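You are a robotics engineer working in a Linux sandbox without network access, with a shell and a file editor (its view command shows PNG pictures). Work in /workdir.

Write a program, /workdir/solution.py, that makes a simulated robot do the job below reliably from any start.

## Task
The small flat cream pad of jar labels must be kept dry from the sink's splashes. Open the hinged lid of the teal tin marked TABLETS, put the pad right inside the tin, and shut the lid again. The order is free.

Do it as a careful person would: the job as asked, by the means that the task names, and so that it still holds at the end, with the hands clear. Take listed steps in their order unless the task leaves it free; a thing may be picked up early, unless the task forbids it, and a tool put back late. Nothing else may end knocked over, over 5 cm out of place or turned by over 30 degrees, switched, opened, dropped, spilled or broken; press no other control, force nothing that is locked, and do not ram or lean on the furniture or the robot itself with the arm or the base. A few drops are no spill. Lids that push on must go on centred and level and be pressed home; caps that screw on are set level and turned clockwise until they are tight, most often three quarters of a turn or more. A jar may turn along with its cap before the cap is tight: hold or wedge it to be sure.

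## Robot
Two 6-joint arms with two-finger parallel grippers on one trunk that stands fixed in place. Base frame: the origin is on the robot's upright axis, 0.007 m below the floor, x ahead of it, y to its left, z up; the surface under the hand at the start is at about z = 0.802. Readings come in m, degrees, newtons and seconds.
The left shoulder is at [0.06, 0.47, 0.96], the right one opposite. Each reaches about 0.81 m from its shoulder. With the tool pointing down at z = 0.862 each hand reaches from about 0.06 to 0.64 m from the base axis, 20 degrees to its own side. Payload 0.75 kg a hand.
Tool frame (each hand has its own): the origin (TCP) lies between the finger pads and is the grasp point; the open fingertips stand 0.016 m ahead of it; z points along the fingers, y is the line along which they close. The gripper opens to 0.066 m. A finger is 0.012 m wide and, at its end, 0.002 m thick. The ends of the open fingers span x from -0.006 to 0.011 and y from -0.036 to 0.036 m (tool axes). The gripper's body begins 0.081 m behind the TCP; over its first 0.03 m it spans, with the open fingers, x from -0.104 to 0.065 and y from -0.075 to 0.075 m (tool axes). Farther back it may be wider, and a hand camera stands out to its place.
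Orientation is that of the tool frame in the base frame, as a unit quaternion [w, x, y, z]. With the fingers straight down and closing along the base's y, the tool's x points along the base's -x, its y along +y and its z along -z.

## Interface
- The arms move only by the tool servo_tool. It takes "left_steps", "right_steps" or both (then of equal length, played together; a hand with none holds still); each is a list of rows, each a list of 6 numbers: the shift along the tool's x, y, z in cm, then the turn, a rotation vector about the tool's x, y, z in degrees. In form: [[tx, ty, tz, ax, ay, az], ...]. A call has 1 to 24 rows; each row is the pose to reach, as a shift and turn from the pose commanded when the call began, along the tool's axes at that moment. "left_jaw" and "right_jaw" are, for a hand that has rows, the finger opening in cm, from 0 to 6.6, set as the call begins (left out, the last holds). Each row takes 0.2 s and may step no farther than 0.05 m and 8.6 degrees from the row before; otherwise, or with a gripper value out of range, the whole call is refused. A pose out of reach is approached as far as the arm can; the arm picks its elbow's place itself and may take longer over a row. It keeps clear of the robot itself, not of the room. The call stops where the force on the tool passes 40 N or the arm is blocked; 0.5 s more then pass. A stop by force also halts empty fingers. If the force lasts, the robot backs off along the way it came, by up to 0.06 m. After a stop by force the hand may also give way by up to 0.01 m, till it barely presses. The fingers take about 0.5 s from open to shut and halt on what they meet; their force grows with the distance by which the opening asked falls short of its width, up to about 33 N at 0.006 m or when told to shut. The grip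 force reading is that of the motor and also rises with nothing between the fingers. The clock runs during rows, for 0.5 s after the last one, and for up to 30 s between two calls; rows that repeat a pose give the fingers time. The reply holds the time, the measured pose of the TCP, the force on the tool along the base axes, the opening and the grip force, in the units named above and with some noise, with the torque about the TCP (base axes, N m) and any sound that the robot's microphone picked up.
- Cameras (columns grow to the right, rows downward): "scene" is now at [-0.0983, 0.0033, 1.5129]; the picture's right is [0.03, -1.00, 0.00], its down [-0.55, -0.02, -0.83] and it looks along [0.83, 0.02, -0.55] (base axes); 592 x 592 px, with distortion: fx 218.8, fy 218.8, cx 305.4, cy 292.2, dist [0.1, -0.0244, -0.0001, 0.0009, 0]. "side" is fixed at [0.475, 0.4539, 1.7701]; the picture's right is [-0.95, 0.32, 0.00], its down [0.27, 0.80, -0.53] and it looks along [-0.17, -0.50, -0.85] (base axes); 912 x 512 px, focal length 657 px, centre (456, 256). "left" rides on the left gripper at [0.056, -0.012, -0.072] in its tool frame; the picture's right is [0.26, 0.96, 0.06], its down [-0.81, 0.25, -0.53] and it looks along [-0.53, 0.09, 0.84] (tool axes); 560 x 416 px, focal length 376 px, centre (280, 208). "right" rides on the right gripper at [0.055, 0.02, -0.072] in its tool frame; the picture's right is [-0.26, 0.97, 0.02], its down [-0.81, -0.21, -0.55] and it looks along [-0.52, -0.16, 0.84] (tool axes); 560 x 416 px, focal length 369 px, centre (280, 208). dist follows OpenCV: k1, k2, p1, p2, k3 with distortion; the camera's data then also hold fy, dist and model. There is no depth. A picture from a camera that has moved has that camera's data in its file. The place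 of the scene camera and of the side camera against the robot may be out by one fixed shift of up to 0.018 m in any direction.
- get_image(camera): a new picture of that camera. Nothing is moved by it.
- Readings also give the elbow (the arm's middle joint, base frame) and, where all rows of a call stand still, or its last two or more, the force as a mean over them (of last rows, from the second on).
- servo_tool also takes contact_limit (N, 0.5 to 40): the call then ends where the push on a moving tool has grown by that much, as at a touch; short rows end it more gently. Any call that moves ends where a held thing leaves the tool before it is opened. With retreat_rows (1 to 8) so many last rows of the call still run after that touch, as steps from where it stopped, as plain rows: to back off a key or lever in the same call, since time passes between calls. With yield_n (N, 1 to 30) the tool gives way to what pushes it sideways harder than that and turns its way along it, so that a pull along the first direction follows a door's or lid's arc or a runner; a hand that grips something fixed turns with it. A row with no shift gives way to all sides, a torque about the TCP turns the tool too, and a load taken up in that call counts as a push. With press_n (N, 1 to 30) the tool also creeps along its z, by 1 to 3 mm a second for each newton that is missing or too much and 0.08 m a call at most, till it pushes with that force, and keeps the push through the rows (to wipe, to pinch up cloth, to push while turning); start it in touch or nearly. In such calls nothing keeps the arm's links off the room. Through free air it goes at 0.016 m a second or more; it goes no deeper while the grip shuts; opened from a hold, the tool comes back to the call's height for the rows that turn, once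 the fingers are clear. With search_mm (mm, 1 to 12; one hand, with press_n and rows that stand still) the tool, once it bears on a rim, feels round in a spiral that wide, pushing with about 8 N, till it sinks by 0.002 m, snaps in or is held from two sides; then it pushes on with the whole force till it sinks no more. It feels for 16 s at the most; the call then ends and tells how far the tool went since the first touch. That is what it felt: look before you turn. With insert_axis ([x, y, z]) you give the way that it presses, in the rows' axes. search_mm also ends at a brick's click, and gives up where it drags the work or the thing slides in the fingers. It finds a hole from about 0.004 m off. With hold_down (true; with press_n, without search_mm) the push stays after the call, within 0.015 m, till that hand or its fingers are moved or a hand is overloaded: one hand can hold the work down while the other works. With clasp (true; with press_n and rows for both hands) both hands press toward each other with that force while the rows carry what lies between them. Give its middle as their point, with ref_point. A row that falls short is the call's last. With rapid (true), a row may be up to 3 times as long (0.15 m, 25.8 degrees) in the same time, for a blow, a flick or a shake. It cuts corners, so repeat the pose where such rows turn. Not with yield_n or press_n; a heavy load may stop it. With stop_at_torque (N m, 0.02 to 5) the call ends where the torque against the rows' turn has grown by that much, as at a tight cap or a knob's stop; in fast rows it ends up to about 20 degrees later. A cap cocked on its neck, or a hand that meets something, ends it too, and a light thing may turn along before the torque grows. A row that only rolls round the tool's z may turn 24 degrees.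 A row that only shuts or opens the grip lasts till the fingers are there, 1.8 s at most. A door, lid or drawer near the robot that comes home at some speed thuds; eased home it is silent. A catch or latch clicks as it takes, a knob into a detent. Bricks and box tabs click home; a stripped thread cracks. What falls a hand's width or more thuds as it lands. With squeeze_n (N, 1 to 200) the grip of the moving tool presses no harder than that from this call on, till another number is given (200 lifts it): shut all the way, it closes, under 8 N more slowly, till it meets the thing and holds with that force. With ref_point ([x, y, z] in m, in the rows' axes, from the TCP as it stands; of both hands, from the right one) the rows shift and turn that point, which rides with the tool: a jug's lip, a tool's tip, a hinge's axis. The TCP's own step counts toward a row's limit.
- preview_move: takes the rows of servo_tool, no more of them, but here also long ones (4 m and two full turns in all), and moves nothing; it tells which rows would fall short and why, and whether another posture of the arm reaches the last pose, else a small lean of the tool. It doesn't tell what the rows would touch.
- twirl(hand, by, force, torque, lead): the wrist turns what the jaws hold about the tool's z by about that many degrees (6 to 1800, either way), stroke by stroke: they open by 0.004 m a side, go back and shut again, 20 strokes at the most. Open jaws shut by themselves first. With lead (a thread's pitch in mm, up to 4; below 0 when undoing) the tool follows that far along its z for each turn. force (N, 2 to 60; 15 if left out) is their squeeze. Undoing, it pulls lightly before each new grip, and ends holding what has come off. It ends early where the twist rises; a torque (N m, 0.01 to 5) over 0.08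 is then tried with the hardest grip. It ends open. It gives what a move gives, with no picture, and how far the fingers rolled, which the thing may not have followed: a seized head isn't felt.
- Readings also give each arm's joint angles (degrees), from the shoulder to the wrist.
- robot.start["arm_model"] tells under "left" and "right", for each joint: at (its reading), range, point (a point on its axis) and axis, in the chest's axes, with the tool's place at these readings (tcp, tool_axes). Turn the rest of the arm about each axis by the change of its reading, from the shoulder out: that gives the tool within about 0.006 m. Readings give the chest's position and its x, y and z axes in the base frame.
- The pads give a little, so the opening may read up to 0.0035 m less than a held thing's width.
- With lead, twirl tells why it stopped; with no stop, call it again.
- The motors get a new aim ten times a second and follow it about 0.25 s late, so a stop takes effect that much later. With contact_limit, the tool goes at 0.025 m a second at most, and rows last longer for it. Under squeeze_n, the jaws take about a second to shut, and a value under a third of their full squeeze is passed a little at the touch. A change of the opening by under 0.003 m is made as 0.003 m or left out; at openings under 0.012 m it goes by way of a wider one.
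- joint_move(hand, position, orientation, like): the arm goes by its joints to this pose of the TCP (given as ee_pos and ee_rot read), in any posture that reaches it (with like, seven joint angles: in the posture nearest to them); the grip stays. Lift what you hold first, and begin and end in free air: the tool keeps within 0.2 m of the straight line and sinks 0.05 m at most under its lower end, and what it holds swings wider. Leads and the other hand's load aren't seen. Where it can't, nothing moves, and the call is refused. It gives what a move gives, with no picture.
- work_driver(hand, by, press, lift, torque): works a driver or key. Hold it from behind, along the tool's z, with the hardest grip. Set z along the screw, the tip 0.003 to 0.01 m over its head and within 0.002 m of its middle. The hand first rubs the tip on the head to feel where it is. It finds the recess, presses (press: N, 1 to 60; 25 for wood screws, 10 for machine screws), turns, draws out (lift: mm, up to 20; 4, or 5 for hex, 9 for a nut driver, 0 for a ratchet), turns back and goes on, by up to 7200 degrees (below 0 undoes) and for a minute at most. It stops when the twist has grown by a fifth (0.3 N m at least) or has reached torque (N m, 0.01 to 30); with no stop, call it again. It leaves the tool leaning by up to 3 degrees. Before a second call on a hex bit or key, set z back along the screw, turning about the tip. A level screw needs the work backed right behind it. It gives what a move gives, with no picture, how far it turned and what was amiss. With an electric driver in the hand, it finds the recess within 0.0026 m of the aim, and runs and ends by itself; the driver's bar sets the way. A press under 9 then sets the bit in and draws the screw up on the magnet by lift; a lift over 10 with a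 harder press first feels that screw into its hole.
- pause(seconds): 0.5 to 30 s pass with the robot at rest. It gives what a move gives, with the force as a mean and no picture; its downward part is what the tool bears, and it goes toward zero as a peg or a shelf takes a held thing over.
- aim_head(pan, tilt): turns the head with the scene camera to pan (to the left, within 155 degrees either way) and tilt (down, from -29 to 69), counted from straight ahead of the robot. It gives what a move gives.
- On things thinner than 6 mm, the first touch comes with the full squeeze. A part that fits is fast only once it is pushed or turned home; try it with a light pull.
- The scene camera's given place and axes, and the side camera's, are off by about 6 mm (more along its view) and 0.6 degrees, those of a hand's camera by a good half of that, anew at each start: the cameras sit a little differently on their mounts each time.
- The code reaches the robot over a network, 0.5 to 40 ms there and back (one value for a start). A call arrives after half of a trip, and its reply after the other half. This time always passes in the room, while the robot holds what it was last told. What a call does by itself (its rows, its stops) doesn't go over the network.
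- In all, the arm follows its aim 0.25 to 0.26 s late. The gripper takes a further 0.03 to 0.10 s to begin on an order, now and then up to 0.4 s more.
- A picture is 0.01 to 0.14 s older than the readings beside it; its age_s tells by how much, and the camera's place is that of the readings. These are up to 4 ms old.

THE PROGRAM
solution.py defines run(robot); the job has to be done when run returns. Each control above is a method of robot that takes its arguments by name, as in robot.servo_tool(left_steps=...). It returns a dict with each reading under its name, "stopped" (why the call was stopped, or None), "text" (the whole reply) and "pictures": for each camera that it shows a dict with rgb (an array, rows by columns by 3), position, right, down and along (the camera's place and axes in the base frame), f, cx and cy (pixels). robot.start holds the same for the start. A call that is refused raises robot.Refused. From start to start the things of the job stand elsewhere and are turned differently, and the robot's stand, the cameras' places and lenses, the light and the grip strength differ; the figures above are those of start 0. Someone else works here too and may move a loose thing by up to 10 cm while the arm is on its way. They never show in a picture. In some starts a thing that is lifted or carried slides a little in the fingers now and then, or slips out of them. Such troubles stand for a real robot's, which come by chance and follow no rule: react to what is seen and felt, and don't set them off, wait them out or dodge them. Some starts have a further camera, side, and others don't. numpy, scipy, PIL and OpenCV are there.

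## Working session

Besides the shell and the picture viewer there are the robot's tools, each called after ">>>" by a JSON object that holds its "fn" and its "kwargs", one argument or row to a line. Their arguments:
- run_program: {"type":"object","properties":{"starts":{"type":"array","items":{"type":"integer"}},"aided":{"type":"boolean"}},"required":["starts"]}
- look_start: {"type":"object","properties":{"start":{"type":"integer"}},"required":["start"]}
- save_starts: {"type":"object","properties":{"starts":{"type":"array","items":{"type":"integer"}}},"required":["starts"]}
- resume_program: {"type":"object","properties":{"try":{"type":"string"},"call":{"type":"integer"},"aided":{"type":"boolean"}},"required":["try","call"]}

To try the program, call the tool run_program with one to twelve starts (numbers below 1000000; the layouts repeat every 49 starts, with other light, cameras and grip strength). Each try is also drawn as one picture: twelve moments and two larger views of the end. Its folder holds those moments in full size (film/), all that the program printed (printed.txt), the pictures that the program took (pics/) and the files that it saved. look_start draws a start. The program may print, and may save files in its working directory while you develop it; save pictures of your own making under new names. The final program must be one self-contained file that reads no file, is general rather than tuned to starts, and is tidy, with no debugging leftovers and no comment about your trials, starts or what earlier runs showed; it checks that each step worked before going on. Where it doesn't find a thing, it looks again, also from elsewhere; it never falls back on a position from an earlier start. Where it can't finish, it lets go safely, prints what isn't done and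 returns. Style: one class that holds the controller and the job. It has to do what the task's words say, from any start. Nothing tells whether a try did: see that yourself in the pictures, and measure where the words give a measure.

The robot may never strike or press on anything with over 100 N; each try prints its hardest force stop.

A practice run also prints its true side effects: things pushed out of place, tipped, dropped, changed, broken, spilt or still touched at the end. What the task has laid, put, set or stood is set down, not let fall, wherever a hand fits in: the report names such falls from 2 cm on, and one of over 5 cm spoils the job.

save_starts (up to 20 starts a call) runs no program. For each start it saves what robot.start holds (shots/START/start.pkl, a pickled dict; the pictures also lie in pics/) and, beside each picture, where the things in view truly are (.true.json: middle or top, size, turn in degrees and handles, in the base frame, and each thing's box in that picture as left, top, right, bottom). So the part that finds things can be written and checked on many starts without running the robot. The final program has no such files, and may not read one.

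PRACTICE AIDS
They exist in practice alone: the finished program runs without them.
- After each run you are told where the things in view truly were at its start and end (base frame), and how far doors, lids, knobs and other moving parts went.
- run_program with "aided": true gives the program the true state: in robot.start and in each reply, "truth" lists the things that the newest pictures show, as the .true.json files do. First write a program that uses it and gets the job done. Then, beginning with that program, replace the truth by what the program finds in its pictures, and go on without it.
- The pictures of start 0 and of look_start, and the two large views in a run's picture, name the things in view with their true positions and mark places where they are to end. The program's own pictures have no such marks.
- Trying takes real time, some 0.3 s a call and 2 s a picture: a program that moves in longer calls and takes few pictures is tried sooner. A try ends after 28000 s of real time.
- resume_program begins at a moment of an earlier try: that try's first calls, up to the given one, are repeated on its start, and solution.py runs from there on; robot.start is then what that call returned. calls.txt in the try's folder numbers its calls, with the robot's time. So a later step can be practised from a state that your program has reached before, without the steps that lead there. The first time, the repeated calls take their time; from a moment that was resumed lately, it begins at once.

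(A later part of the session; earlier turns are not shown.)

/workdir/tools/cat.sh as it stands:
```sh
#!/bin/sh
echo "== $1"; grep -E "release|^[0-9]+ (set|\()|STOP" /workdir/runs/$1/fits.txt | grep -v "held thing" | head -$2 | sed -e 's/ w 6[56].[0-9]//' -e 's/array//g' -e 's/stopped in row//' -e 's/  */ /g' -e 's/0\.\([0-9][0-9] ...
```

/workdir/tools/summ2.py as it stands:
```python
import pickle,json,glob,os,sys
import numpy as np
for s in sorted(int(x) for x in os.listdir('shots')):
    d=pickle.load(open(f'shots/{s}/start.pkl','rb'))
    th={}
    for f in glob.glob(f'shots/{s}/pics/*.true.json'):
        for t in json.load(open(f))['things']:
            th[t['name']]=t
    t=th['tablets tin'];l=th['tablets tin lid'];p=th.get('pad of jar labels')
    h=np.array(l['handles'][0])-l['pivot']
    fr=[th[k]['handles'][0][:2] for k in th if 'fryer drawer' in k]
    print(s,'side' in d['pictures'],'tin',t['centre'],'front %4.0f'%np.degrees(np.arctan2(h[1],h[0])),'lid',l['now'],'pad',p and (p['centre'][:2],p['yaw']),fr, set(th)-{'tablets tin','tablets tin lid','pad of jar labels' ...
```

```bash
cd /workdir && for s in 10 14 9 22 47 27; do tools/cat.sh 032_start$s 13; done
```

```text
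== 032_start10
8 release the catch left [0, -112] (([ .054, 1.2049, .355, .696, -.000, 1.6 ]), ([-.508, .795, 1.6517, 0.017 ]))
28 set l 3,2,1 F 1,-0,-9 r -1,-3,4 F -10,16,-2 w 0.0 | tin [0.49, -0.016, 0.93] -176.0 0 lid -0.0
30 (16, 0, 0.002) l 0,1,2 F 22,6,3 r -1,-4,5 F -14,-6,1 w 0.0 | tin [0.492, -0.017, 0.93] -176.0 0 lid -0.0
32 (16, 13, 0) l 1,4,3 F 12,0,-7 r 0,-3,5 F -12,-6,0 w 0.0 | tin [0.49, -0.016, 0.93] -175.0 0 lid 0.1
34 (16, 26, 0) l -1,4,-0 F 29,12,-1 r 0,-3,5 F -12,-5,2 w 0.0 | tin [0.49, -0.016, 0.93] -175.0 0 lid 0.1
36 (0, 26, 0) l 1,2,-1 F 5,3,2 r 1,-2,4 F 6,-10,2 w 0.0 | tin [0.491, -0.015, 0.93] -176.0 0 lid 0.0
45 release the catch left [0, -124] (([ .770, 1.2349, .264, .647, -.003, 1.567 ]), ([-.527, .806, .442, 0.017 ]))
66 set l 3,0,4 F 0,-2,-9 r -2,2,-1 F -10,14,-0 w 0.0 | tin [0.493, -0.017, 0.93] -177.0 0 lid 0.0
68 (16, 0, 0.002) l 1,-0,3 F 32,9,5 r -2,1,-1 F -27,16,-2 w 0.0 | tin [0.494, -0.019, 0.931] -177.0 0 lid 0.0
70 (16, 13, 0) l 1,1,2 F 15,3,-7 r -2,2,-1 F -23,13,-2 w 0.0 | tin [0.494, -0.018, 0.931] -177.0 0 lid 0.1
72 (16, 26, 0) l 1,1,-2 F 32,13,-1 r -1,1,0 F -22,12,-2 w 0.0 | tin [0.494, -0.017, 0.931] -177.0 1 lid 0.1
74 (0, 26, 0) l 2,-1,-3 F -0,-0,4 r -1,1,1 F -2,5,-1 w 0.0 | tin [0.495, -0.017, 0.93] -178.0 0 lid -0.0
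83 release the catch left [-1, -126] (([-.642, 1.2148, .368, .782, .000, 1.5904]), ([-.623, .750, -2.8853, 0.017 ]))
== 032_start14
10 release the catch right [-150, -13] (([-.166, -1.2156, .716, -.553, -.010, -1.5867]), ([-.131, .722, -.679, 0.017 ]))
27 set r 4,2,2 F 2,-1,-12 l -0,0,0 F -15,-6,-2 w 0.0 | tin [0.477, 0.004, 0.931] 24.0 0 lid 0.0
29 (16, 0, 0.002) r 4,3,2 F 23,-15,0 l 0,0,2 F -25,-4,-3 w 0.0 | tin [0.477, 0.004, 0.931] 25.0 0 lid 0.0
31 (16, 13, 0) r 5,4,0 F 24,-22,-6 l 0,0,2 F -23,-4,-2 w 0.0 | tin [0.478, 0.005, 0.931] 26.0 0 lid 0.1
32 STOP 11 (right hand): the force on the tool passed its limit [-1.4, 0.6, 0.2] [2.8, 2.9, 1.4]
41 release the catch right [-167, -6] (([ .920, -1.114 , 0.636 , -.607, -0.004 , -.887]), ([.802, .887, 1.1418, 0.017 ]))
59 set r 1,-1,1 F 1,-5,-11 l -1,3,0 F -15,-1,-1 w 0.0 | tin [0.479, 0.013, 0.931] 30.0 0 lid 0.0
61 (16, 0, 0.002) r 1,2,4 F 17,-9,2 l -1,4,3 F -22,-1,-1 w 0.0 | tin [0.48, 0.014, 0.932] 31.0 1 lid 0.0
63 (16, 13, 0) r 3,3,-2 F 22,-23,-5 l -1,4,3 F -20,-1,-0 w 0.0 | tin [0.482, 0.016, 0.931] 30.0 0 lid 0.0
65 (16, 26, 0) r 5,3,1 F 25,-23,-5 l -1,4,3 F -21,0,-1 w 0.0 | tin [0.485, 0.017, 0.934] 30.0 3 lid 0.0
67 (0, 26, 0) r 5,2,2 F 7,-21,-2 l -1,4,3 F 0,1,2 w 0.0 | tin [0.485, 0.016, 0.934] 30.0 4 lid 0.0
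76 release the catch right [-167, -4] (([ .203, -.958, .885, -.414, -.009, .728]), ([-.144, .715, -.094, 0.017 ]))
96 set r 3,-1,-1 F 5,-23,-4 l -1,0,-0 F -14,-5,-2 w 0.0 | tin [0.478, 0.026, 0.931] 30.0 0 lid -0.0
== 032_start9
10 release the catch left [-1, -101] (([ .425, 1.2232, .298, .703, -.002, 1.6 ]), ([-.591, .804, -1.2378, 0.017 ]))
31 set l 3,-1,-0 F 17,3,1 r -2,-1,-2 F -9,16,0 w 0.0 | tin [0.473, -0.035, 0.935] -170.0 0 lid -0.0
33 (16, 0, 0.002) l -0,-1,1 F 38,6,3 r -2,-1,-2 F -16,2,-3 w 0.0 | tin [0.474, -0.038, 0.935] -170.0 0 lid -0.0
35 (16, 13, 0) l 1,-1,0 F 15,1,-8 r -2,-1,-1 F -16,0,-2 w 0.0 | tin [0.474, -0.037, 0.935] -170.0 0 lid -0.0
37 (16, 26, 0) l 0,1,-1 F 18,2,-7 r -2,-1,-1 F -15,0,-3 w 0.0 | tin [0.474, -0.037, 0.936] -170.0 1 lid 0.1
39 (0, 26, 0) l 1,-0,-1 F -5,-3,-1 r -1,-1,-2 F 1,-4,-1 w 0.0 | tin [0.474, -0.036, 0.936] -171.0 1 lid 0.0
49 release the catch left [-1, -92] (([ .380, 1.249 , .233, 0.635 , -.006, 1.5629]), ([-.709, .734, 1.6871, 0.017 ]))
71 release the catch left [-1, -96] (([ .318, 1.2539, .240, .629, -.003, 1.5833]), ([-.501, .852, 1.2485, 0.017 ]))
89 set l 3,0,0 F 19,3,0 r -0,-2,2 F -5,10,2 w 0.0 | tin [0.474, -0.042, 0.935] -170.0 0 lid -0.0
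91 (16, 0, 0.002) l -1,-1,2 F 27,4,3 r -2,-3,2 F -15,-7,0 w 0.0 | tin [0.476, -0.044, 0.935] -170.0 0 lid -0.0
93 (16, 13, 0) l 0,0,0 F 15,3,-9 r -1,-3,2 F -14,-8,-0 w 0.0 | tin [0.475, -0.044, 0.935] -170.0 0 lid 0.1
95 (16, 26, 0) l 0,1,-1 F 15,2,-8 r -1,-3,2 F -14,-7,-0 w 0.0 | tin [0.476, -0.043, 0.936] -170.0 1 lid 0.1
97 (0, 26, 0) l 1,1,-1 F -6,-2,-3 r -1,-3,2 F 1,-8,-0 w 0.0 | tin [0.476, -0.042, 0.936] -171.0 1 lid 0.0
== 032_start22
8 release the catch right [-108, -3] (([ .122, -1.2488, .509, -.476, -.011, -1.3986]), ([-.002, .680, 2.686 , 0.017 ]))
24 set r 3,-0,-1 F 3,-0,-10 l -2,2,-1 F -11,-13,-3 w 0.0 | tin [0.43, 0.066, 0.941] 8.0 0 lid 0.1
26 (16, 0, 0.002) r -0,-1,-1 F 32,-12,1 l 0,1,1 F -15,1,-1 w 0.0 | tin [0.43, 0.067, 0.941] 7.0 0 lid 0.2
28 (16, 13, 0) r 0,-0,-2 F 35,-15,-3 l 1,0,1 F -14,1,-2 w 0.0 | tin [0.431, 0.067, 0.941] 8.0 0 lid 0.1
29 STOP 11 (right hand): the force on the tool passed its limit [5.7, -3.1, 2.6] [-10.5, -17.6, -7.5]
38 release the catch right [-111, -3] (([ .680, -1.2406, .505, -.480, -.011, -1.4183]), ([.000, .583, 1.1513, 0.017 ]))
56 set r 3,-0,1 F 3,-0,-11 l -3,1,-1 F -12,-11,-2 w 0.0 | tin [0.435, 0.072, 0.941] 11.0 0 lid 0.1
58 (16, 0, 0.002) r -1,-1,1 F 21,-7,2 l -1,0,0 F -14,5,-1 w 0.0 | tin [0.434, 0.073, 0.941] 10.0 0 lid 0.2
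60 (16, 13, 0) r 1,-0,-0 F 32,-15,-4 l 1,-2,1 F -13,3,-0 w 0.0 | tin [0.434, 0.072, 0.941] 12.0 0 lid 0.1
61 STOP 11 (right hand): the force on the tool passed its limit [3.8, -2.5, 1.3] [-0.1, -0.9, -1.9]
71 release the catch right [-118, -4] (([ .047, -1.2717, .487, -.426, -.001, -1.5411]), ([ .161, 0.53 , -1.833 , 0.017 ]))
88 set r 2,0,3 F 2,-1,-10 l -1,0,1 F -13,-11,-4 w 0.0 | tin [0.438, 0.074, 0.942] 13.0 1 lid 0.1
90 (16, 0, 0.002) r -1,-0,1 F 33,-13,0 l -0,-0,2 F -19,-4,-3 w 0.0 | tin [0.438, 0.075, 0.941] 12.0 0 lid 0.2
== 032_start47
9 release the catch right [-126, -1] (([ .063, -1.2347, .564, -.506, -.011, -1.3982]), ([-.853, 1.0971, 0.032 , 0.017 ]))
25 set r 2,1,3 F 0,-1,-9 l -1,0,-1 F -17,3,2 w 0.0 | tin [0.451, -0.089, 0.928] 55.0 0 lid -0.0
27 (16, 0, 0.002) r -3,0,2 F 18,6,-6 l 0,1,1 F -8,-2,0 w 0.0 | tin [0.448, -0.086, 0.928] 54.0 0 lid 0.0
29 (16, 13, 0) r -1,3,1 F 9,-16,-4 l 0,1,1 F -8,-1,1 w 0.0 | tin [0.449, -0.084, 0.928] 56.0 1 lid 0.1
31 (16, 26, 0) r 0,2,1 F 8,-20,-6 l 0,1,1 F -7,-1,0 w 0.0 | tin [0.449, -0.083, 0.928] 57.0 1 lid 0.1
33 (0, 26, 0) r 1,3,-1 F -4,-7,-4 l 0,1,0 F 0,0,-2 w 0.0 | tin [0.449, -0.083, 0.928] 58.0 0 lid -0.0
43 release the catch right [-126, -1] (([ 0.161 , -1.0987, .686, -.537, -.005, .640]), ([-.042, 1.0825, 1.3966, 0.017 ]))
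59 set r 3,-0,2 F -0,-0,-10 l -1,1,-2 F -12,9,2 w 0.0 | tin [0.451, -0.08, 0.928] 60.0 0 lid -0.0
61 (16, 0, 0.002) r -5,1,2 F 24,15,-3 l -0,1,1 F -19,5,-0 w 0.0 | tin [0.445, -0.077, 0.928] 61.0 0 lid 0.1
63 (16, 13, 0) r -5,1,-1 F 25,17,-3 l 0,1,1 F -19,5,-2 w 0.0 | tin [0.445, -0.076, 0.928] 61.0 0 lid 0.1
65 (16, 26, 0) r -5,-0,-5 F 24,16,-5 l 0,1,1 F -19,6,-1 w 0.0 | tin [0.445, -0.078, 0.928] 61.0 1 lid 0.1
67 (0, 26, 0) r -1,1,-2 F -1,1,-9 l 0,2,1 F -5,3,-2 w 0.0 | tin [0.445, -0.078, 0.928] 61.0 0 lid -0.0
77 release the catch right [-126, 0] (([ .900, -1.1497, .541, -.648, -.000, -.787]), ([-0.892 , .906, -0.942 , 0.017 ]))
== 032_start27
9 release the catch right [-126, -14] (([ .832, -1.2729, .426, -.853, -0.012 , -.897]), ([-.226, 1.2128, .629, 0.017 ]))
27 set r 3,-0,-3 F 20,15,-2 l -1,-1,-1 F -15,12,2 w 0.0 | tin [0.528, -0.09, 0.943] 71.0 0 lid -0.0
29 (16, 0, 0.002) r 0,-1,-2 F 35,13,-4 l -1,-1,-1 F -22,6,-2 w 0.0 | tin [0.527, -0.09, 0.943] 71.0 0 lid -0.0
31 (16, 13, 0) r 1,0,-3 F 16,-2,-8 l -1,-1,-1 F -21,5,-2 w 0.0 | tin [0.527, -0.088, 0.943] 72.0 0 lid 0.4
33 (16, 26, 0) r 1,0,-1 F 15,-2,-9 l -1,-1,-1 F -22,5,-2 w 0.0 | tin [0.528, -0.086, 0.945] 73.0 1 lid 0.8
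35 (0, 26, 0) r 3,1,1 F 8,8,-0 l -1,0,-1 F -4,2,-2 w 0.0 | tin [0.53, -0.087, 0.946] 74.0 3 lid 0.1
45 release the catch right [-126, -15] (([ 0.763 , -1.3619, .543, -.666, -.011, -.582]), ([-.221, 1.2136, .637, .016]))
64 set r 3,-1,3 F 5,2,-8 l -3,0,-1 F -15,14,3 w 0.0 | tin [0.528, -0.086, 0.943] 74.0 0 lid 0.1
66 (16, 0, 0.002) r 1,-1,2 F 35,13,-2 l -1,1,-1 F -20,6,-2 w 0.0 | tin [0.527, -0.086, 0.943] 74.0 0 lid 0.0
68 (16, 13, 0) r 2,-3,2 F 33,12,1 l -0,2,-1 F -20,6,-4 w 0.0 | tin [0.527, -0.086, 0.943] 74.0 0 lid 0.1
70 (16, 26, 0) r 4,-5,-1 F 29,5,2 l -0,2,-1 F -21,5,-2 w 0.0 | tin [0.527, -0.086, 0.944] 73.0 0 lid 0.1
72 (0, 26, 0) r 6,-4,1 F 5,-2,-1 l 0,2,2 F -7,7,-1 w 0.0 | tin [0.529, -0.086, 0.944] 74.0 1 lid 0.1
81 release the catch right [-126, -18] (([ .368, -1.5115, .578, -.664, -.011, -0.63 ]), ([-.297, 1.2168, .575, .016]))
```

```bash
cd /workdir && sed -n 1,140p /tmp/e_lid_vhold.py; cp /tmp/e_lid_vhold.py tools/e_lid_vhold.txt; cp src/e_lid.py tools/e_lid_twist.txt
```

```text
    # ---------------------------------------------------------------- the catch

    @staticmethod
    def lever(p, twist):
        """Tools twisted about the lower fingertip's foremost corner, and how far they rise under the tab."""
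        flip, sense, heading, slope, roll, across = columns(p)
        flip, sense = np.copysign(1, flip), np.copysign(1, sense)
        tool = turn(0, sense * twist) @ pointing(np.pi + heading, np.pi / 2 - slope, flip * np.pi / 2 + roll)
        pad = carry(tool, mirrored(FINGER_PAD + [0, JAW_OPEN / 2, 0], -flip))
        corner = lowest(pad, 0)
        x, y, z = columns(pad - corner[..., None, :])
        covered = (x < TAB_END - LID_EDGE + 0.001) & (np.abs(y + across[..., None]) < TAB_WIDTH / 2)
        return shift(y=across) @ shift(*columns(-corner)) @ tool, np.where(covered, z, -0.01).max(-1)

    def prying(self, p, twist=0.0):
        """Tools whose lower finger lies under the tab, with its tip on the front wall."""
        height = HINGE[2] + 0.001 - self.lever(p, 0)[1]
        return self.frame("tin") @ shift(TIN_DEPTH / 2, 0, height) @ self.lever(p, twist)[0]

    def plan_pry(self, hand):
        def rate(p):
            tool, twisted = shift(z=-0.007) @ self.prying(p), self.prying(p, TWIST)
            q = inverse(hand, np.stack([tool @ shift(z=-0.04), tool, twisted, shift(z=0.025) @ twisted], 1))
            rubbing = clearance(arm_balls(hand, q[:, 1:3], JAW_OPEN), self.tin_body()).min(1)
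            low, high = self.lever(p, 0)[1], self.lever(p, TWIST)[1]
            return (self.margin(hand, q, JAW_OPEN, self.loose_pad()) + self.comfort(q)
                    + 3 * np.minimum(rubbing, 0) + 3 * np.minimum(high - low - 0.005, 0)
                    - 0.5 * np.abs(low - 0.004) - 0.2 * np.abs(p[:, 5]))

        return self.best(rate, [-1, -1, -1.25, 0, -0.5, -0.012], [1, 1, 1.25, 0.7, 0.5, 0.012], 800)

    def holding(self, p):
        """Tools with one fingertip on the lid by the hinge and the other finger behind the tin."""
        across, heading, tilt, roll, jaw = columns(p)
        tool = pointing(heading, tilt, roll)
        ahead = np.copysign(1, tool[..., 0, 1] + tool[..., 2, 1])
        finger = carry(shift(y=jaw / 2), FINGER_BALLS[:, :3])
        front, rear = (carry(tool, mirrored(finger, side)) for side in (ahead, -ahead))
        foot, hook = lowest(front), lowest(rear)
        edge = np.where(rear[..., 2] < foot[..., 2:] + 0.001, rear[..., 0], -0.1).max(-1)
        corner = np.stack([edge, (foot + hook)[..., 1] / 2, foot[..., 2]], -1)
        return (self.lid_frame(0) @ shift(0.001, across, LID_THICKNESS) @ shift(*columns(-corner)) @ tool,
                foot - corner, hook - corner)

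    def plan_hold(self, hand, other):
        def rate(p):
            tool, foot, hook = self.holding(p)
            q = inverse(hand, np.stack([tool, self.beside(tool, -0.014, 0.004), self.beside(tool, -0.014, 0.035)], 1))
            fit = (np.abs(foot[:, 0] - 0.011) + np.abs(hook[:, 2] + 0.011)
                   + 0.3 * np.abs(hook[:, 0]) + 0.1 * np.abs(hook[:, 1]))
            return (self.margin(hand, q, 0.03, self.loose_pad(), other) + 2 * self.comfort(q)
                    - 0.1 * np.abs(p[:, 0]) - fit)

        return self.best(rate, [-0.035, -2.4, 0, -np.pi, 0.012], [0.035, 2.4, 1.2, np.pi, 0.04])

    def beside(self, tool, ahead, up):
        """Tools shifted towards the tin's front and upward."""
        return shift(*self.frame("tin")[:3, :3] @ [ahead, 0, up]) @ tool

    def plan_release(self, hand):
        score, pry = self.plan_pry(hand)
        if score < -0.03:
            return score, pry, None
        holding, hold = self.plan_hold(OTHER[hand], inverse(hand, self.prying(pry)))
        return score + holding, pry, hold

    def release_catch(self):
        """Pry the tab up with one finger while the other hand holds the tin down by its hinge."""
        def prying(ahead, up, twist=0.0):
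            return self.beside(self.prying(pry, twist), ahead, up)

        def holding(ahead, up):
            return self.beside(self.holding(hold)[0], ahead, up)

        hand, pry, hold = self.choose(self.plan_release, "release the catch")
        holder, front = OTHER[hand], self.frame("tin")[:3, 0]
        self.park(hand)
        self.inspect(holder, "tin", inverse(holder, holding(0, 0)))
        self.travel(holder, inverse(holder, holding(-0.014, 0.035)))
        self.inspect(hand, "tin", inverse(hand, prying(0, 0)))
        self.travel(hand, inverse(hand, prying(0, -0.004) @ shift(z=-0.04)))
        self.look(hand, "tin")
        self.look(holder, "tin")
        self.settle(hand, prying(0.005, -0.006))
        self.grip(holder, hold[4])
        self.settle(holder, holding(-0.012, 0.004))
        self.line(holder, holding(0.001, 0.002), 0.005)
        self.line(holder, holding(0.002, -0.003), 0.005, free=False)
        self.line(hand, prying(0.003, 0.004), 0.005, free=False)
        self.probe('set', {hand: prying(0, 0), holder: holding(0, 0)})  # DEV
        tip = np.array([0, -np.sign(pry[0]) * JAW_OPEN / 2, FINGERTIP])
        for effort, twist, up in ((0.5, 0, 0.004), (1, 0, 0.004), (1, TWIST / 2, 0.004), (1, TWIST, 0.004),
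                                  (1, TWIST, 0.014), (0, TWIST, 0.02)):
            if not twist:
                held = self.joints(holder)
            lever = inverse(hand, prying(0.002 * (1 - effort), up, twist))
            goals = {hand: [lever + deflection(lever, tip, -16 * effort * front)],
                     holder: [held + deflection(held, 0.012 * UP, effort * (16 * front - 18 * UP))]}
            if not self.drive(goals, 0.006, free=False):
                break
            self.probe((effort, round(twist / DEG), up), {hand: prying(0, 0, twist), holder: holding(0, 0)})  # DEV
        self.withdraw(holder, holding(-0.014, 0.035))
        self.withdraw(hand, prying(0.004, 0.022))
        self.withdraw(hand, prying(0.005, -0.004))
        self.withdraw(hand, prying(0, -0.004) @ shift(z=-0.04))
        self.touched_tin(10 * DEG)
        self.grip(holder, JAW_OPEN)
        self.park(holder)
        self.inspect(hand, "tin")

    def withdraw(self, hand, goal):
        """Move the tool off what it touches, also if that sets off a stop."""
        if not any(self.line(hand, goal) for _ in range(3)):
            raise Trouble(f"the {hand} arm is held up")

    def touched_tin(self, angle):
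        """Allow for the tin having shifted, with its lid now at about this angle."""
        self.x[LID] = angle
        self.forget(LID, 8 * DEG)
        self.suppose("tin", self.frame("tin"))

    # ---------------------------------------------------------------- the lid

    def widest(self):
        """How far to open the lid: past upright as far as the fryer lets it."""
        angles = np.linspace(90 * DEG, LID_OPEN, 9)
        points = carry(self.lid_frame(angles), grid((40, 65, 90, 113), range(-75, 76, 15), (5,), 0)[:, :3])
        return angles[clearance((points, 0), self.room()) > 0].max(initial=angles[0])

    def swinging(self, p, first, last):
        """Tools on the way in, at the lid as one finger swings it, and on the way out; and the lid's angles."""
        share = np.linspace(0, 1, 10)
        angle, sense = first + share * (last - first), np.sign(last - first)
        flip, reach, across, slack = columns(p[:, None, :4])
        flip = np.copysign(1, flip)
        deeper = np.clip((angle - first - 8 * DEG) / (18 * DEG), 0, 1) if sense > 0 else 1
        tip = (shift(reach + deeper * (reach.clip(0, 0.098) - reach),
                     across + deeper * (across.clip(-0.06, 0.06) - across))
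               @ turn(1, angle) @ pointing(*columns(p[:, None, 4:7] + share[:, None] * p[:, None, 7:]))
```

```bash
cd /workdir && for s in 37 4 47 1 22; do tools/cat.sh 029_start$s 9; done; tools/cat.sh 029_start10 9
```

```text
== 029_start37
9 release the catch left [-4, -12] (([ 1. , -.928, -.779, .274, -.060, -0. ]), ([-.000, -1.5758, 1.0293, .658, .018]))
31 set l 4,0,1 F 2,1,-12 r 2,-1,-1 F -5,-2,7 w 18.7 | tin [0.394, -0.035, 0.942] -88.0 0 lid 0.0
33 (0.5, 0, 0.004) l 1,-1,0 F 15,-12,-1 r 2,-1,-2 F -6,0,12 w 18.7 | tin [0.394, -0.035, 0.942] -88.0 0 lid 0.0
35 (1, 0, 0.004) l 0,-1,0 F 24,-18,-0 r 2,-1,-2 F -16,-2,23 w 19.1 | tin [0.394, -0.035, 0.942] -88.0 0 lid -0.0
37 (1, 10, 0.004) l 1,-0,0 F 21,-18,-2 r 2,-1,-2 F -16,-2,23 w 19.1 | tin [0.394, -0.036, 0.942] -88.0 0 lid 0.9
39 (1, 20, 0.004) l 1,0,1 F 20,-20,-5 r 2,-1,-1 F -13,0,22 w 19.1 | tin [0.394, -0.036, 0.942] -88.0 0 lid 2.3
41 (1, 20, 0.014) l 1,-0,1 F 10,4,-18 r 2,-1,-1 F -13,-0,22 w 19.4 | tin [0.393, -0.035, 0.942] -88.0 0 lid 2.5
43 (0, 20, 0.02) l 1,-0,24 F -1,2,-9 r 2,-3,5 F -3,-1,-4 w 18.4 | tin [0.392, -0.035, 0.942] -88.0 0 lid 13.3
== 029_start4
8 release the catch left [-8, -55] (([ .650, .769, -.077, 0.244 , -.157, .001]), ([-.000, -1.698 , .960, .610, .020]))
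30 set l 4,-0,-1 F 2,0,-12 r -2,1,1 F -13,-7,10 w 22.2 | tin [0.51, -0.038, 0.933] -104.0 0 lid 0.0
32 (0.5, 0, 0.004) l 2,1,-0 F 25,-18,-0 r -2,1,1 F -16,-4,17 w 22.6 | tin [0.51, -0.038, 0.934] -104.0 0 lid 0.1
33 STOP 5 (left hand): the force on the tool passed its limit a [-1.0, -1.0, 1.0] [4.8, 3.0, 1.8]
41 release the catch left [-8, -54] (([-.603, -.816, -1.1219, .276, .330, 0. ]), ([ .001, -1.7197, 1.0081, .550, .022]))
63 set l 3,0,-1 F -1,-1,-11 r 1,0,3 F -19,-16,-1 w 22.6 | tin [0.506, -0.039, 0.934] -104.0 1 lid 0.1
65 (0.5, 0, 0.004) l 0,0,1 F 32,-12,1 r 1,1,2 F -14,-4,15 w 22.6 | tin [0.506, -0.04, 0.935] -104.0 2 lid 0.1
67 (1, 0, 0.004) l -1,0,1 F 31,-10,1 r 1,2,2 F -28,-9,24 w 23.0 | tin [0.506, -0.04, 0.935] -104.0 2 lid 0.0
69 (1, 10, 0.004) l 0,-0,-0 F 17,-3,-10 r 1,1,2 F -27,-9,25 w 23.0 | tin [0.506, -0.04, 0.935] -104.0 1 lid 1.4
== 029_start47
9 release the catch right [-129, -3] (([ 0.855 , -.887, -1.237 , 0.449 , 0.026 , -.003]), ([ .000, -.793, .965, -2.1378, .014]))
30 set r 5,-0,-0 F 4,2,-10 l 2,-1,-3 F -10,2,3 w 14.3 | tin [0.451, -0.089, 0.928] 55.0 0 lid 0.1
32 (0.5, 0, 0.004) r 1,1,1 F 16,15,-7 l 2,0,-7 F -7,0,11 w 14.8 | tin [0.451, -0.088, 0.929] 55.0 1 lid 0.0
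34 (1, 0, 0.004) r 1,-0,0 F 23,15,-6 l 2,0,-8 F -14,-2,20 w 15.8 | tin [0.45, -0.088, 0.929] 54.0 1 lid -0.0
36 (1, 10, 0.004) r 1,-1,-2 F 3,-19,-5 l 2,1,-8 F -14,-1,20 w 16.1 | tin [0.45, -0.088, 0.928] 54.0 0 lid 0.5
38 (1, 20, 0.004) r 2,-1,-2 F 5,-22,-7 l 2,1,-8 F -14,1,21 w 16.1 | tin [0.45, -0.088, 0.928] 54.0 0 lid 2.2
40 (1, 20, 0.014) r 1,-1,1 F 15,-2,-19 l 2,1,-8 F -17,2,22 w 16.8 | tin [0.45, -0.088, 0.929] 54.0 2 lid 2.5
82 STOP 4 (left hand): the force on the tool passed its limit a [-1.8, 0.7, 0.0] [0.2, -1.3, -0.4]
83 STOP 18 (left hand): the force on the tool passed its limit [-1.0, -1.9, -0.4] [1.1, -0.5, 0.2]
== 029_start1
9 release the catch left [-3, -198] (([-.943, .893, 1.25 , 0.196 , .247, .000]), ([ .000, -.941, 0.987 , -2.1631, .014]))
31 set l 5,0,-1 F 1,2,-10 r 2,-1,1 F -1,-1,8 w 15.3 | tin [0.448, -0.07, 0.929] 123.0 0 lid 0.0
33 (0.5, 0, 0.004) l 3,1,-1 F 9,-13,-10 r 2,-1,0 F -11,-3,13 w 15.9 | tin [0.448, -0.07, 0.929] 124.0 0 lid 0.0
35 (1, 0, 0.004) l 2,1,-1 F 19,-13,-10 r 3,-1,0 F -9,6,24 w 16.3 | tin [0.448, -0.07, 0.929] 124.0 0 lid 0.0
37 (1, 10, 0.004) l 2,2,-2 F 11,21,-2 r 3,-1,0 F -8,5,25 w 16.5 | tin [0.448, -0.07, 0.929] 124.0 0 lid 0.2
39 (1, 20, 0.004) l 2,1,-3 F 8,26,-5 r 3,-2,0 F -8,5,25 w 16.6 | tin [0.448, -0.07, 0.929] 124.0 0 lid 1.2
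41 (1, 20, 0.014) l 2,1,3 F 18,-11,-11 r 3,-1,1 F -6,8,27 w 17.3 | tin [0.448, -0.07, 0.93] 124.0 1 lid 2.6
== 029_start22
8 release the catch right [-87, -3] (([-1. , -1. , -1.124 , 0.564 , .223, -.005]), ([ .000, .326, .767, -1.3241, .013]))
27 set r 5,1,-1 F 6,-2,-10 l 2,2,1 F -14,-11,3 w 13.9 | tin [0.431, 0.064, 0.941] 7.0 0 lid 0.1
29 (0.5, 0, 0.004) r 4,1,-1 F 29,-14,-2 l 3,3,1 F -20,-11,6 w 14.5 | tin [0.432, 0.065, 0.941] 7.0 0 lid 0.0
31 (1, 0, 0.004) r 4,1,-1 F 34,-14,-2 l 2,3,0 F -23,-8,16 w 15.4 | tin [0.432, 0.065, 0.941] 7.0 0 lid -0.0
32 STOP 2 (right hand): the force on the tool passed its limit [4.9, -2.3, 3.2] [3.1, 4.2, 1.5]
41 release the catch right [-102, -4] (([-0.222 , -.335, -1.1042, .603, .296, -.007]), ([-.000, .216, .752, -1.3937, .013]))
62 set r 6,1,-2 F 3,-1,-12 l 3,1,2 F -1,2,11 w 14.3 | tin [0.435, 0.059, 0.941] 8.0 0 lid 0.1
64 (0.5, 0, 0.004) r 5,2,-1 F 23,-13,-2 l 3,1,1 F -7,4,16 w 14.7 | tin [0.435, 0.059, 0.941] 9.0 1 lid 0.1
66 (1, 0, 0.004) r 5,2,-1 F 33,-13,-1 l 3,1,1 F -18,-1,20 w 15.0 | tin [0.435, 0.059, 0.941] 9.0 0 lid 0.1
== 029_start10
8 release the catch left [-1, -98] (([ 1. , .000, 1.1877, .209, .283, -.000]), ([-0. , -.540, .815, 1.1746, .013]))
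28 set l 4,-0,1 F -0,-2,-10 r 2,-2,1 F -5,3,5 w 14.1 | tin [0.49, -0.014, 0.93] -176.0 0 lid 0.0
30 (0.5, 0, 0.004) l 3,-1,1 F 27,11,2 r 2,-2,-0 F -13,5,13 w 14.8 | tin [0.49, -0.015, 0.93] -176.0 0 lid 0.0
32 (1, 0, 0.004) l 1,-2,1 F 29,8,1 r 1,-2,-1 F -19,4,23 w 16.0 | tin [0.491, -0.015, 0.931] -177.0 0 lid 0.0
34 (1, 10, 0.004) l 1,-1,-0 F 16,3,-10 r 1,-2,-1 F -19,2,20 w 16.0 | tin [0.491, -0.015, 0.93] -177.0 0 lid 0.1
36 (1, 20, 0.004) l 0,0,-2 F 12,0,-11 r 1,-2,-1 F -18,4,20 w 16.0 | tin [0.491, -0.015, 0.93] -177.0 0 lid 0.1
38 (1, 20, 0.014) l -0,1,-1 F 17,-0,-16 r 1,-2,-1 F -21,4,23 w 16.3 | tin [0.491, -0.015, 0.931] -177.0 1 lid 0.1
47 release the catch left [-1, -131] (([ .490, .711, 1.1751, .211, .302, -0. ]), ([ .000, -.559, .842, 1.1203, .013]))
69 set l 4,0,1 F 0,0,-10 r 1,-3,1 F -2,0,7 w 14.4 | tin [0.493, -0.013, 0.93] -176.0 0 lid 0.0
```

```bash
cd /workdir && for d in runs/01[0-9]* runs/02[0-4]* runs/03[01]*; do echo "$d $(wc -l < $d/printed.txt) $(ls $d | grep -v '^fit_' | tr '\n' ' ')"; done | cut -c1-150; cat tools/expbase.py | head -60; python3 tools/summ2.py | head -52
```

```text
runs/010_start37 28 calls.txt film.png log.pkl printed.txt solution.py 
runs/011_start11 31 calls.txt film.png log.pkl printed.txt solution.py 
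runs/011_start37 28 calls.txt film.png log.pkl printed.txt solution.py 
runs/012_start13 26 calls.txt film.png log.pkl printed.txt solution.py 
runs/012_start2 28 calls.txt film.png log.pkl printed.txt solution.py 
runs/013_start13 32 calls.txt film.png log.pkl printed.txt solution.py 
runs/013_start2 32 calls.txt film.png log.pkl printed.txt solution.py 
runs/014_start37 15 calls.txt film.png printed.txt solution.py 
runs/015_start37 16 calls.txt film film.png log.pkl pics printed.txt solution.py 
runs/016_start2 22 calls.txt film film.png log.pkl pics printed.txt solution.py 
runs/016_start37 19 calls.txt film film.png log.pkl pics printed.txt solution.py 
runs/017_start2 19 calls.txt film film.png log.pkl pics printed.txt solution.py 
runs/017_start37 18 calls.txt film film.png log.pkl pics printed.txt solution.py 
runs/017_start43 18 calls.txt film film.png log.pkl pics printed.txt solution.py 
runs/018_start24 14 calls.txt film film.png log.pkl pics printed.txt solution.py 
runs/018_start37 14 calls.txt film film.png log.pkl pics printed.txt solution.py 
runs/018_start43 14 calls.txt film film.png log.pkl pics printed.txt solution.py 
runs/019_start111 13 D.pkl calls.txt film film.png pics printed.txt solution.py 
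runs/019_start13 13 D.pkl calls.txt film film.png pics printed.txt solution.py 
runs/019_start62 13 D.pkl calls.txt film film.png pics printed.txt solution.py 
runs/020_start13 34 calls.txt film film.png log.pkl pics printed.txt solution.py 
runs/021_start13 17 calls.txt film film.png log.pkl pics printed.txt solution.py 
runs/021_start2 16 calls.txt film film.png log.pkl pics printed.txt solution.py 
runs/021_start37 17 calls.txt film film.png log.pkl pics printed.txt solution.py 
runs/022_start10 8 calls.txt film film.png fits.txt log.pkl pics printed.txt solution.py 
runs/022_start2 8 calls.txt film film.png fits.txt log.pkl pics printed.txt solution.py 
runs/022_start22 7 calls.txt film film.png fits.txt log.pkl pics printed.txt solution.py 
runs/022_start37 7 calls.txt film film.png fits.txt log.pkl pics printed.txt solution.py 
runs/023_start10 22 calls.txt film film.png fits.txt log.pkl pics printed.txt solution.py 
runs/023_start37 10 calls.txt film film.png fits.txt log.pkl pics printed.txt solution.py 
runs/024_start2 8 calls.txt film film.png fits.txt log.pkl pics printed.txt solution.py 
runs/024_start24 6 calls.txt film film.png fits.txt log.pkl pics printed.txt solution.py 
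runs/024_start37 9 calls.txt film film.png fits.txt log.pkl pics printed.txt solution.py 
runs/030_start26 29 calls.txt film film.png fits.txt log.pkl pics printed.txt solution.py 
runs/031_start26 24 calls.txt film film.png fits.txt log.pkl pics printed.txt solution.py 
def begin(robot):
    rec=Rec(robot); job=LabelsIntoTin(rec)
    for h in HANDS:
        job.observe('fingers',dict(robot.start['pictures'][h],camera=h,joints=job.read_joints(h),jaw=job.jaw(h)),.4)
    for h in HANDS:
        job.line(h,shift(.25,.45*SIDE[h],1.16)@pointing(0,0),.035)
    rec.aim_head(pan=5,tilt=45); v=job.take('scene')
    t=rec.tin(); job.x[PLACE['tin']]=t[:3]; job.x[LID]=t[3]; job.x[COUNTER]=t[4]; job.forget(np.r_[PLACE['tin'],LID,COUNTER],[.002,.002,.02,.02,.001])
    job.x[PLACE['pad']]=rec.pad(); job.forget(PLACE['pad'],[.002,.002,.02])
    return rec,job
def show(rec,job,h,tag):
    job.take('scene'); t=rec.truth['tablets tin']; r=job.reading
    print(len(rec.log)-1,tag,'tin',t['centre'],t['yaw'],t.get('tilt'),'lid',rec.truth['tablets tin lid']['now'],'F',r[h+'_force'],r.get('sound') or '')
def jm(job,h,T): 
    q=inverse(h,T); return job.drive({h:[q]})
def jac(h,q):
    T=forward(h,q); J=[]
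    for j in range(6):
        U=forward(h,q+1e-6*np.eye(6)[j]); J.append(np.r_[(U-T)[:3,3],Rotation.from_matrix(U[:3,:3]@T[:3,:3].T).as_rotvec()]/1e-6)
    return np.array(J).T
def fryer_truth(rec,job):
    a,b=(rec.truth.get(n+' fryer dial') for n in ('left','right'))
    if not (a or b): a=dict(centre=[.68,.17])
    a=np.array(a['centre'][:2]) if a else np.array(b['centre'][:2])+[0,.175]; b=np.array(b['centre'][:2]) if b else a-[0,.175]; d=a-b
    job.x[PLACE['fryer']]=[*(a+b)/2,np.arctan2(d[1],d[0])-np.pi/2]
0 True tin [0.441, 0.045, 0.942] front   25 lid 12.1 pad ([0.339, 0.244], 99.0) [[0.502, 0.269], [0.513, 0.094]] 
1 True tin [0.448, -0.071, 0.929] front   33 lid -0.0 pad ([0.53, 0.151], -88.0) [] 
2 True tin [0.373, 0.052, 0.937] front  -71 lid -0.0 pad ([0.382, 0.239], -98.0) [[0.474, 0.263], [0.487, 0.088]] 
3 True tin [0.468, -0.055, 0.934] front -108 lid 9.2 pad ([0.479, 0.232], 6.0) [] 
4 True tin [0.511, -0.038, 0.933] front  167 lid -0.0 pad ([0.471, 0.234], 108.0) [] 
5 True tin [0.49, -0.15, 0.944] front    0 lid 14.1 pad ([0.5, 0.191], -69.0) [] 
6 True tin [0.454, 0.043, 0.932] front   21 lid -0.0 pad ([0.489, 0.196], -87.0) [[0.543, 0.123]] 
7 True tin [0.43, -0.069, 0.933] front  -77 lid 10.7 pad ([0.422, 0.088], 11.0) [] 
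8 True tin [0.516, -0.066, 0.94] front  -36 lid -0.0 pad ([0.524, 0.116], -106.0) [] 
9 True tin [0.473, -0.035, 0.935] front  100 lid -0.0 pad ([0.453, 0.09], -21.0) [[0.509, 0.228]] 
10 True tin [0.49, -0.016, 0.93] front   93 lid -0.0 pad ([0.391, 0.134], 28.0) [] 
11 True tin [0.447, -0.018, 0.925] front  169 lid -0.0 pad ([0.451, 0.171], -103.0) [[0.504, 0.242], [0.503, 0.067]] 
12 True tin [0.463, 0.053, 0.928] front   94 lid 0.0 pad ([0.395, 0.199], -67.0) [[0.568, 0.261], [0.57, 0.086]] 
13 True tin [0.416, -0.04, 0.932] front   82 lid -0.0 pad ([0.415, 0.239], 21.0) [] 
14 True tin [0.476, 0.005, 0.931] front  -66 lid -0.0 pad ([0.562, 0.2], 171.0) [] 
15 True tin [0.366, -0.022, 0.932] front -172 lid 8.5 pad ([0.368, 0.159], 175.0) [[0.49, 0.045], [0.485, 0.22]] 
16 True tin [0.482, 0.064, 0.934] front  126 lid 0.0 pad ([0.484, 0.274], -179.0) [[0.567, 0.13], [0.557, 0.305]] 
17 True tin [0.419, -0.018, 0.925] front -169 lid 14.5 pad ([0.421, 0.242], 123.0) [[0.495, 0.204], [0.492, 0.029]] 
18 True tin [0.347, 0.005, 0.94] front    2 lid 13.9 pad ([0.354, 0.302], 91.0) [[0.46, 0.264], [0.477, 0.09]] 
19 True tin [0.491, 0.019, 0.928] front  161 lid 11.5 pad ([0.4, 0.183], -90.0) [[0.448, 0.238], [0.556, 0.101]] 
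20 True tin [0.466, -0.044, 0.942] front -113 lid -0.0 pad ([0.551, 0.076], -39.0) [] 
21 True tin [0.385, -0.004, 0.942] front  133 lid 12.8 pad ([0.459, 0.118], 107.0) [[0.512, 0.19], [0.508, 0.015]] 
22 True tin [0.43, 0.066, 0.941] front  -82 lid -0.0 pad ([0.422, 0.223], -79.0) [[0.499, 0.162], [0.484, 0.336]] 
23 True tin [0.389, -0.003, 0.932] front   92 lid 10.5 pad ([0.385, 0.211], -15.0) [[0.516, 0.219], [0.516, 0.044]] 
24 True tin [0.43, 0.061, 0.929] front  153 lid -0.0 pad ([0.323, 0.265], 10.0) [[0.499, 0.318], [0.51, 0.144]] 
25 True tin [0.396, 0.044, 0.929] front -138 lid -0.0 pad ([0.394, 0.271], 159.0) [[0.513, 0.28], [0.523, 0.105]] 
26 True tin [0.384, 0.06, 0.929] front  154 lid 0.0 pad ([0.354, 0.299], -131.0) [[0.486, 0.242], [0.486, 0.067]] 
27 True tin [0.528, -0.09, 0.943] front  -19 lid -0.0 pad ([0.497, 0.12], 154.0) [] 
28 True tin [0.488, -0.033, 0.939] front   71 lid -0.0 pad ([0.476, 0.164], 168.0) [] 
29 True tin [0.362, 0.067, 0.934] front  -83 lid -0.0 pad ([0.439, 0.32], -46.0) [[0.46, 0.298], [0.478, 0.124]] 
30 True tin [0.372, -0.086, 0.937] front    7 lid 8.2 pad ([0.416, 0.078], 52.0) [[0.493, -0.047]] 
31 True tin [0.431, 0.092, 0.926] front  109 lid -0.0 pad ([0.39, 0.334], -54.0) [[0.495, 0.323], [0.515, 0.149]] 
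32 True tin [0.409, 0.03, 0.935] front  113 lid 14.7 pad ([0.408, 0.168], 147.0) [[0.526, 0.284], [0.547, 0.11]] 
33 True tin [0.431, 0.013, 0.927] front  166 lid 15.0 pad ([0.427, 0.175], 109.0) [] 
34 True tin [0.534, -0.007, 0.931] front -100 lid 0.0 pad ([0.449, 0.193], -72.0) [] 
35 True tin [0.469, 0.027, 0.94] front -150 lid 16.5 pad ([0.408, 0.257], 154.0) [[0.518, 0.29], [0.538, 0.116]] 
36 True tin [0.393, 0.034, 0.934] front  -90 lid 7.7 pad ([0.405, 0.268], -48.0) [[0.517, 0.216], [0.51, 0.041]] 
37 True tin [0.394, -0.035, 0.942] front -178 lid -0.0 pad ([0.374, 0.172], 18.0) [[0.503, 0.223]] 
38 True tin [0.537, -0.029, 0.937] front  131 lid 14.2 pad ([0.433, 0.03], 55.0) [[0.435, 0.21]] 
39 True tin [0.448, -0.019, 0.926] front  173 lid 15.0 pad ([0.471, 0.137], -72.0) [] 
40 True tin [0.518, -0.073, 0.931] front -175 lid 11.9 pad ([0.448, 0.148], -22.0) [] 
41 True tin [0.448, -0.012, 0.93] front   78 lid 10.5 pad ([0.5, 0.103], 151.0) [] 
42 True tin [0.516, 0.046, 0.926] front -155 lid -0.0 pad ([0.54, 0.267], -117.0) [] 
43 True tin [0.414, -0.042, 0.926] front -137 lid 0.0 pad ([0.422, 0.123], -107.0) [[0.549, -0.001]] 
44 True tin [0.466, -0.004, 0.93] front -115 lid -0.0 pad ([0.415, 0.16], -62.0) [] 
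45 True tin [0.477, -0.002, 0.943] front -152 lid 6.1 pad ([0.54, 0.207], 47.0) [] 
46 True tin [0.472, 0.049, 0.942] front   98 lid -0.0 pad ([0.436, 0.262], 170.0) [[0.51, 0.147], [0.498, 0.321]] 
47 True tin [0.451, -0.089, 0.928] front  -35 lid -0.0 pad ([0.423, 0.13], -8.0) [[0.53, 0.163], [0.529, -0.012]] 
48 True tin [0.384, 0.138, 0.933] front -162 lid -0.0 pad ([0.353, 0.354], -53.0) [[0.518, 0.336]] 
```

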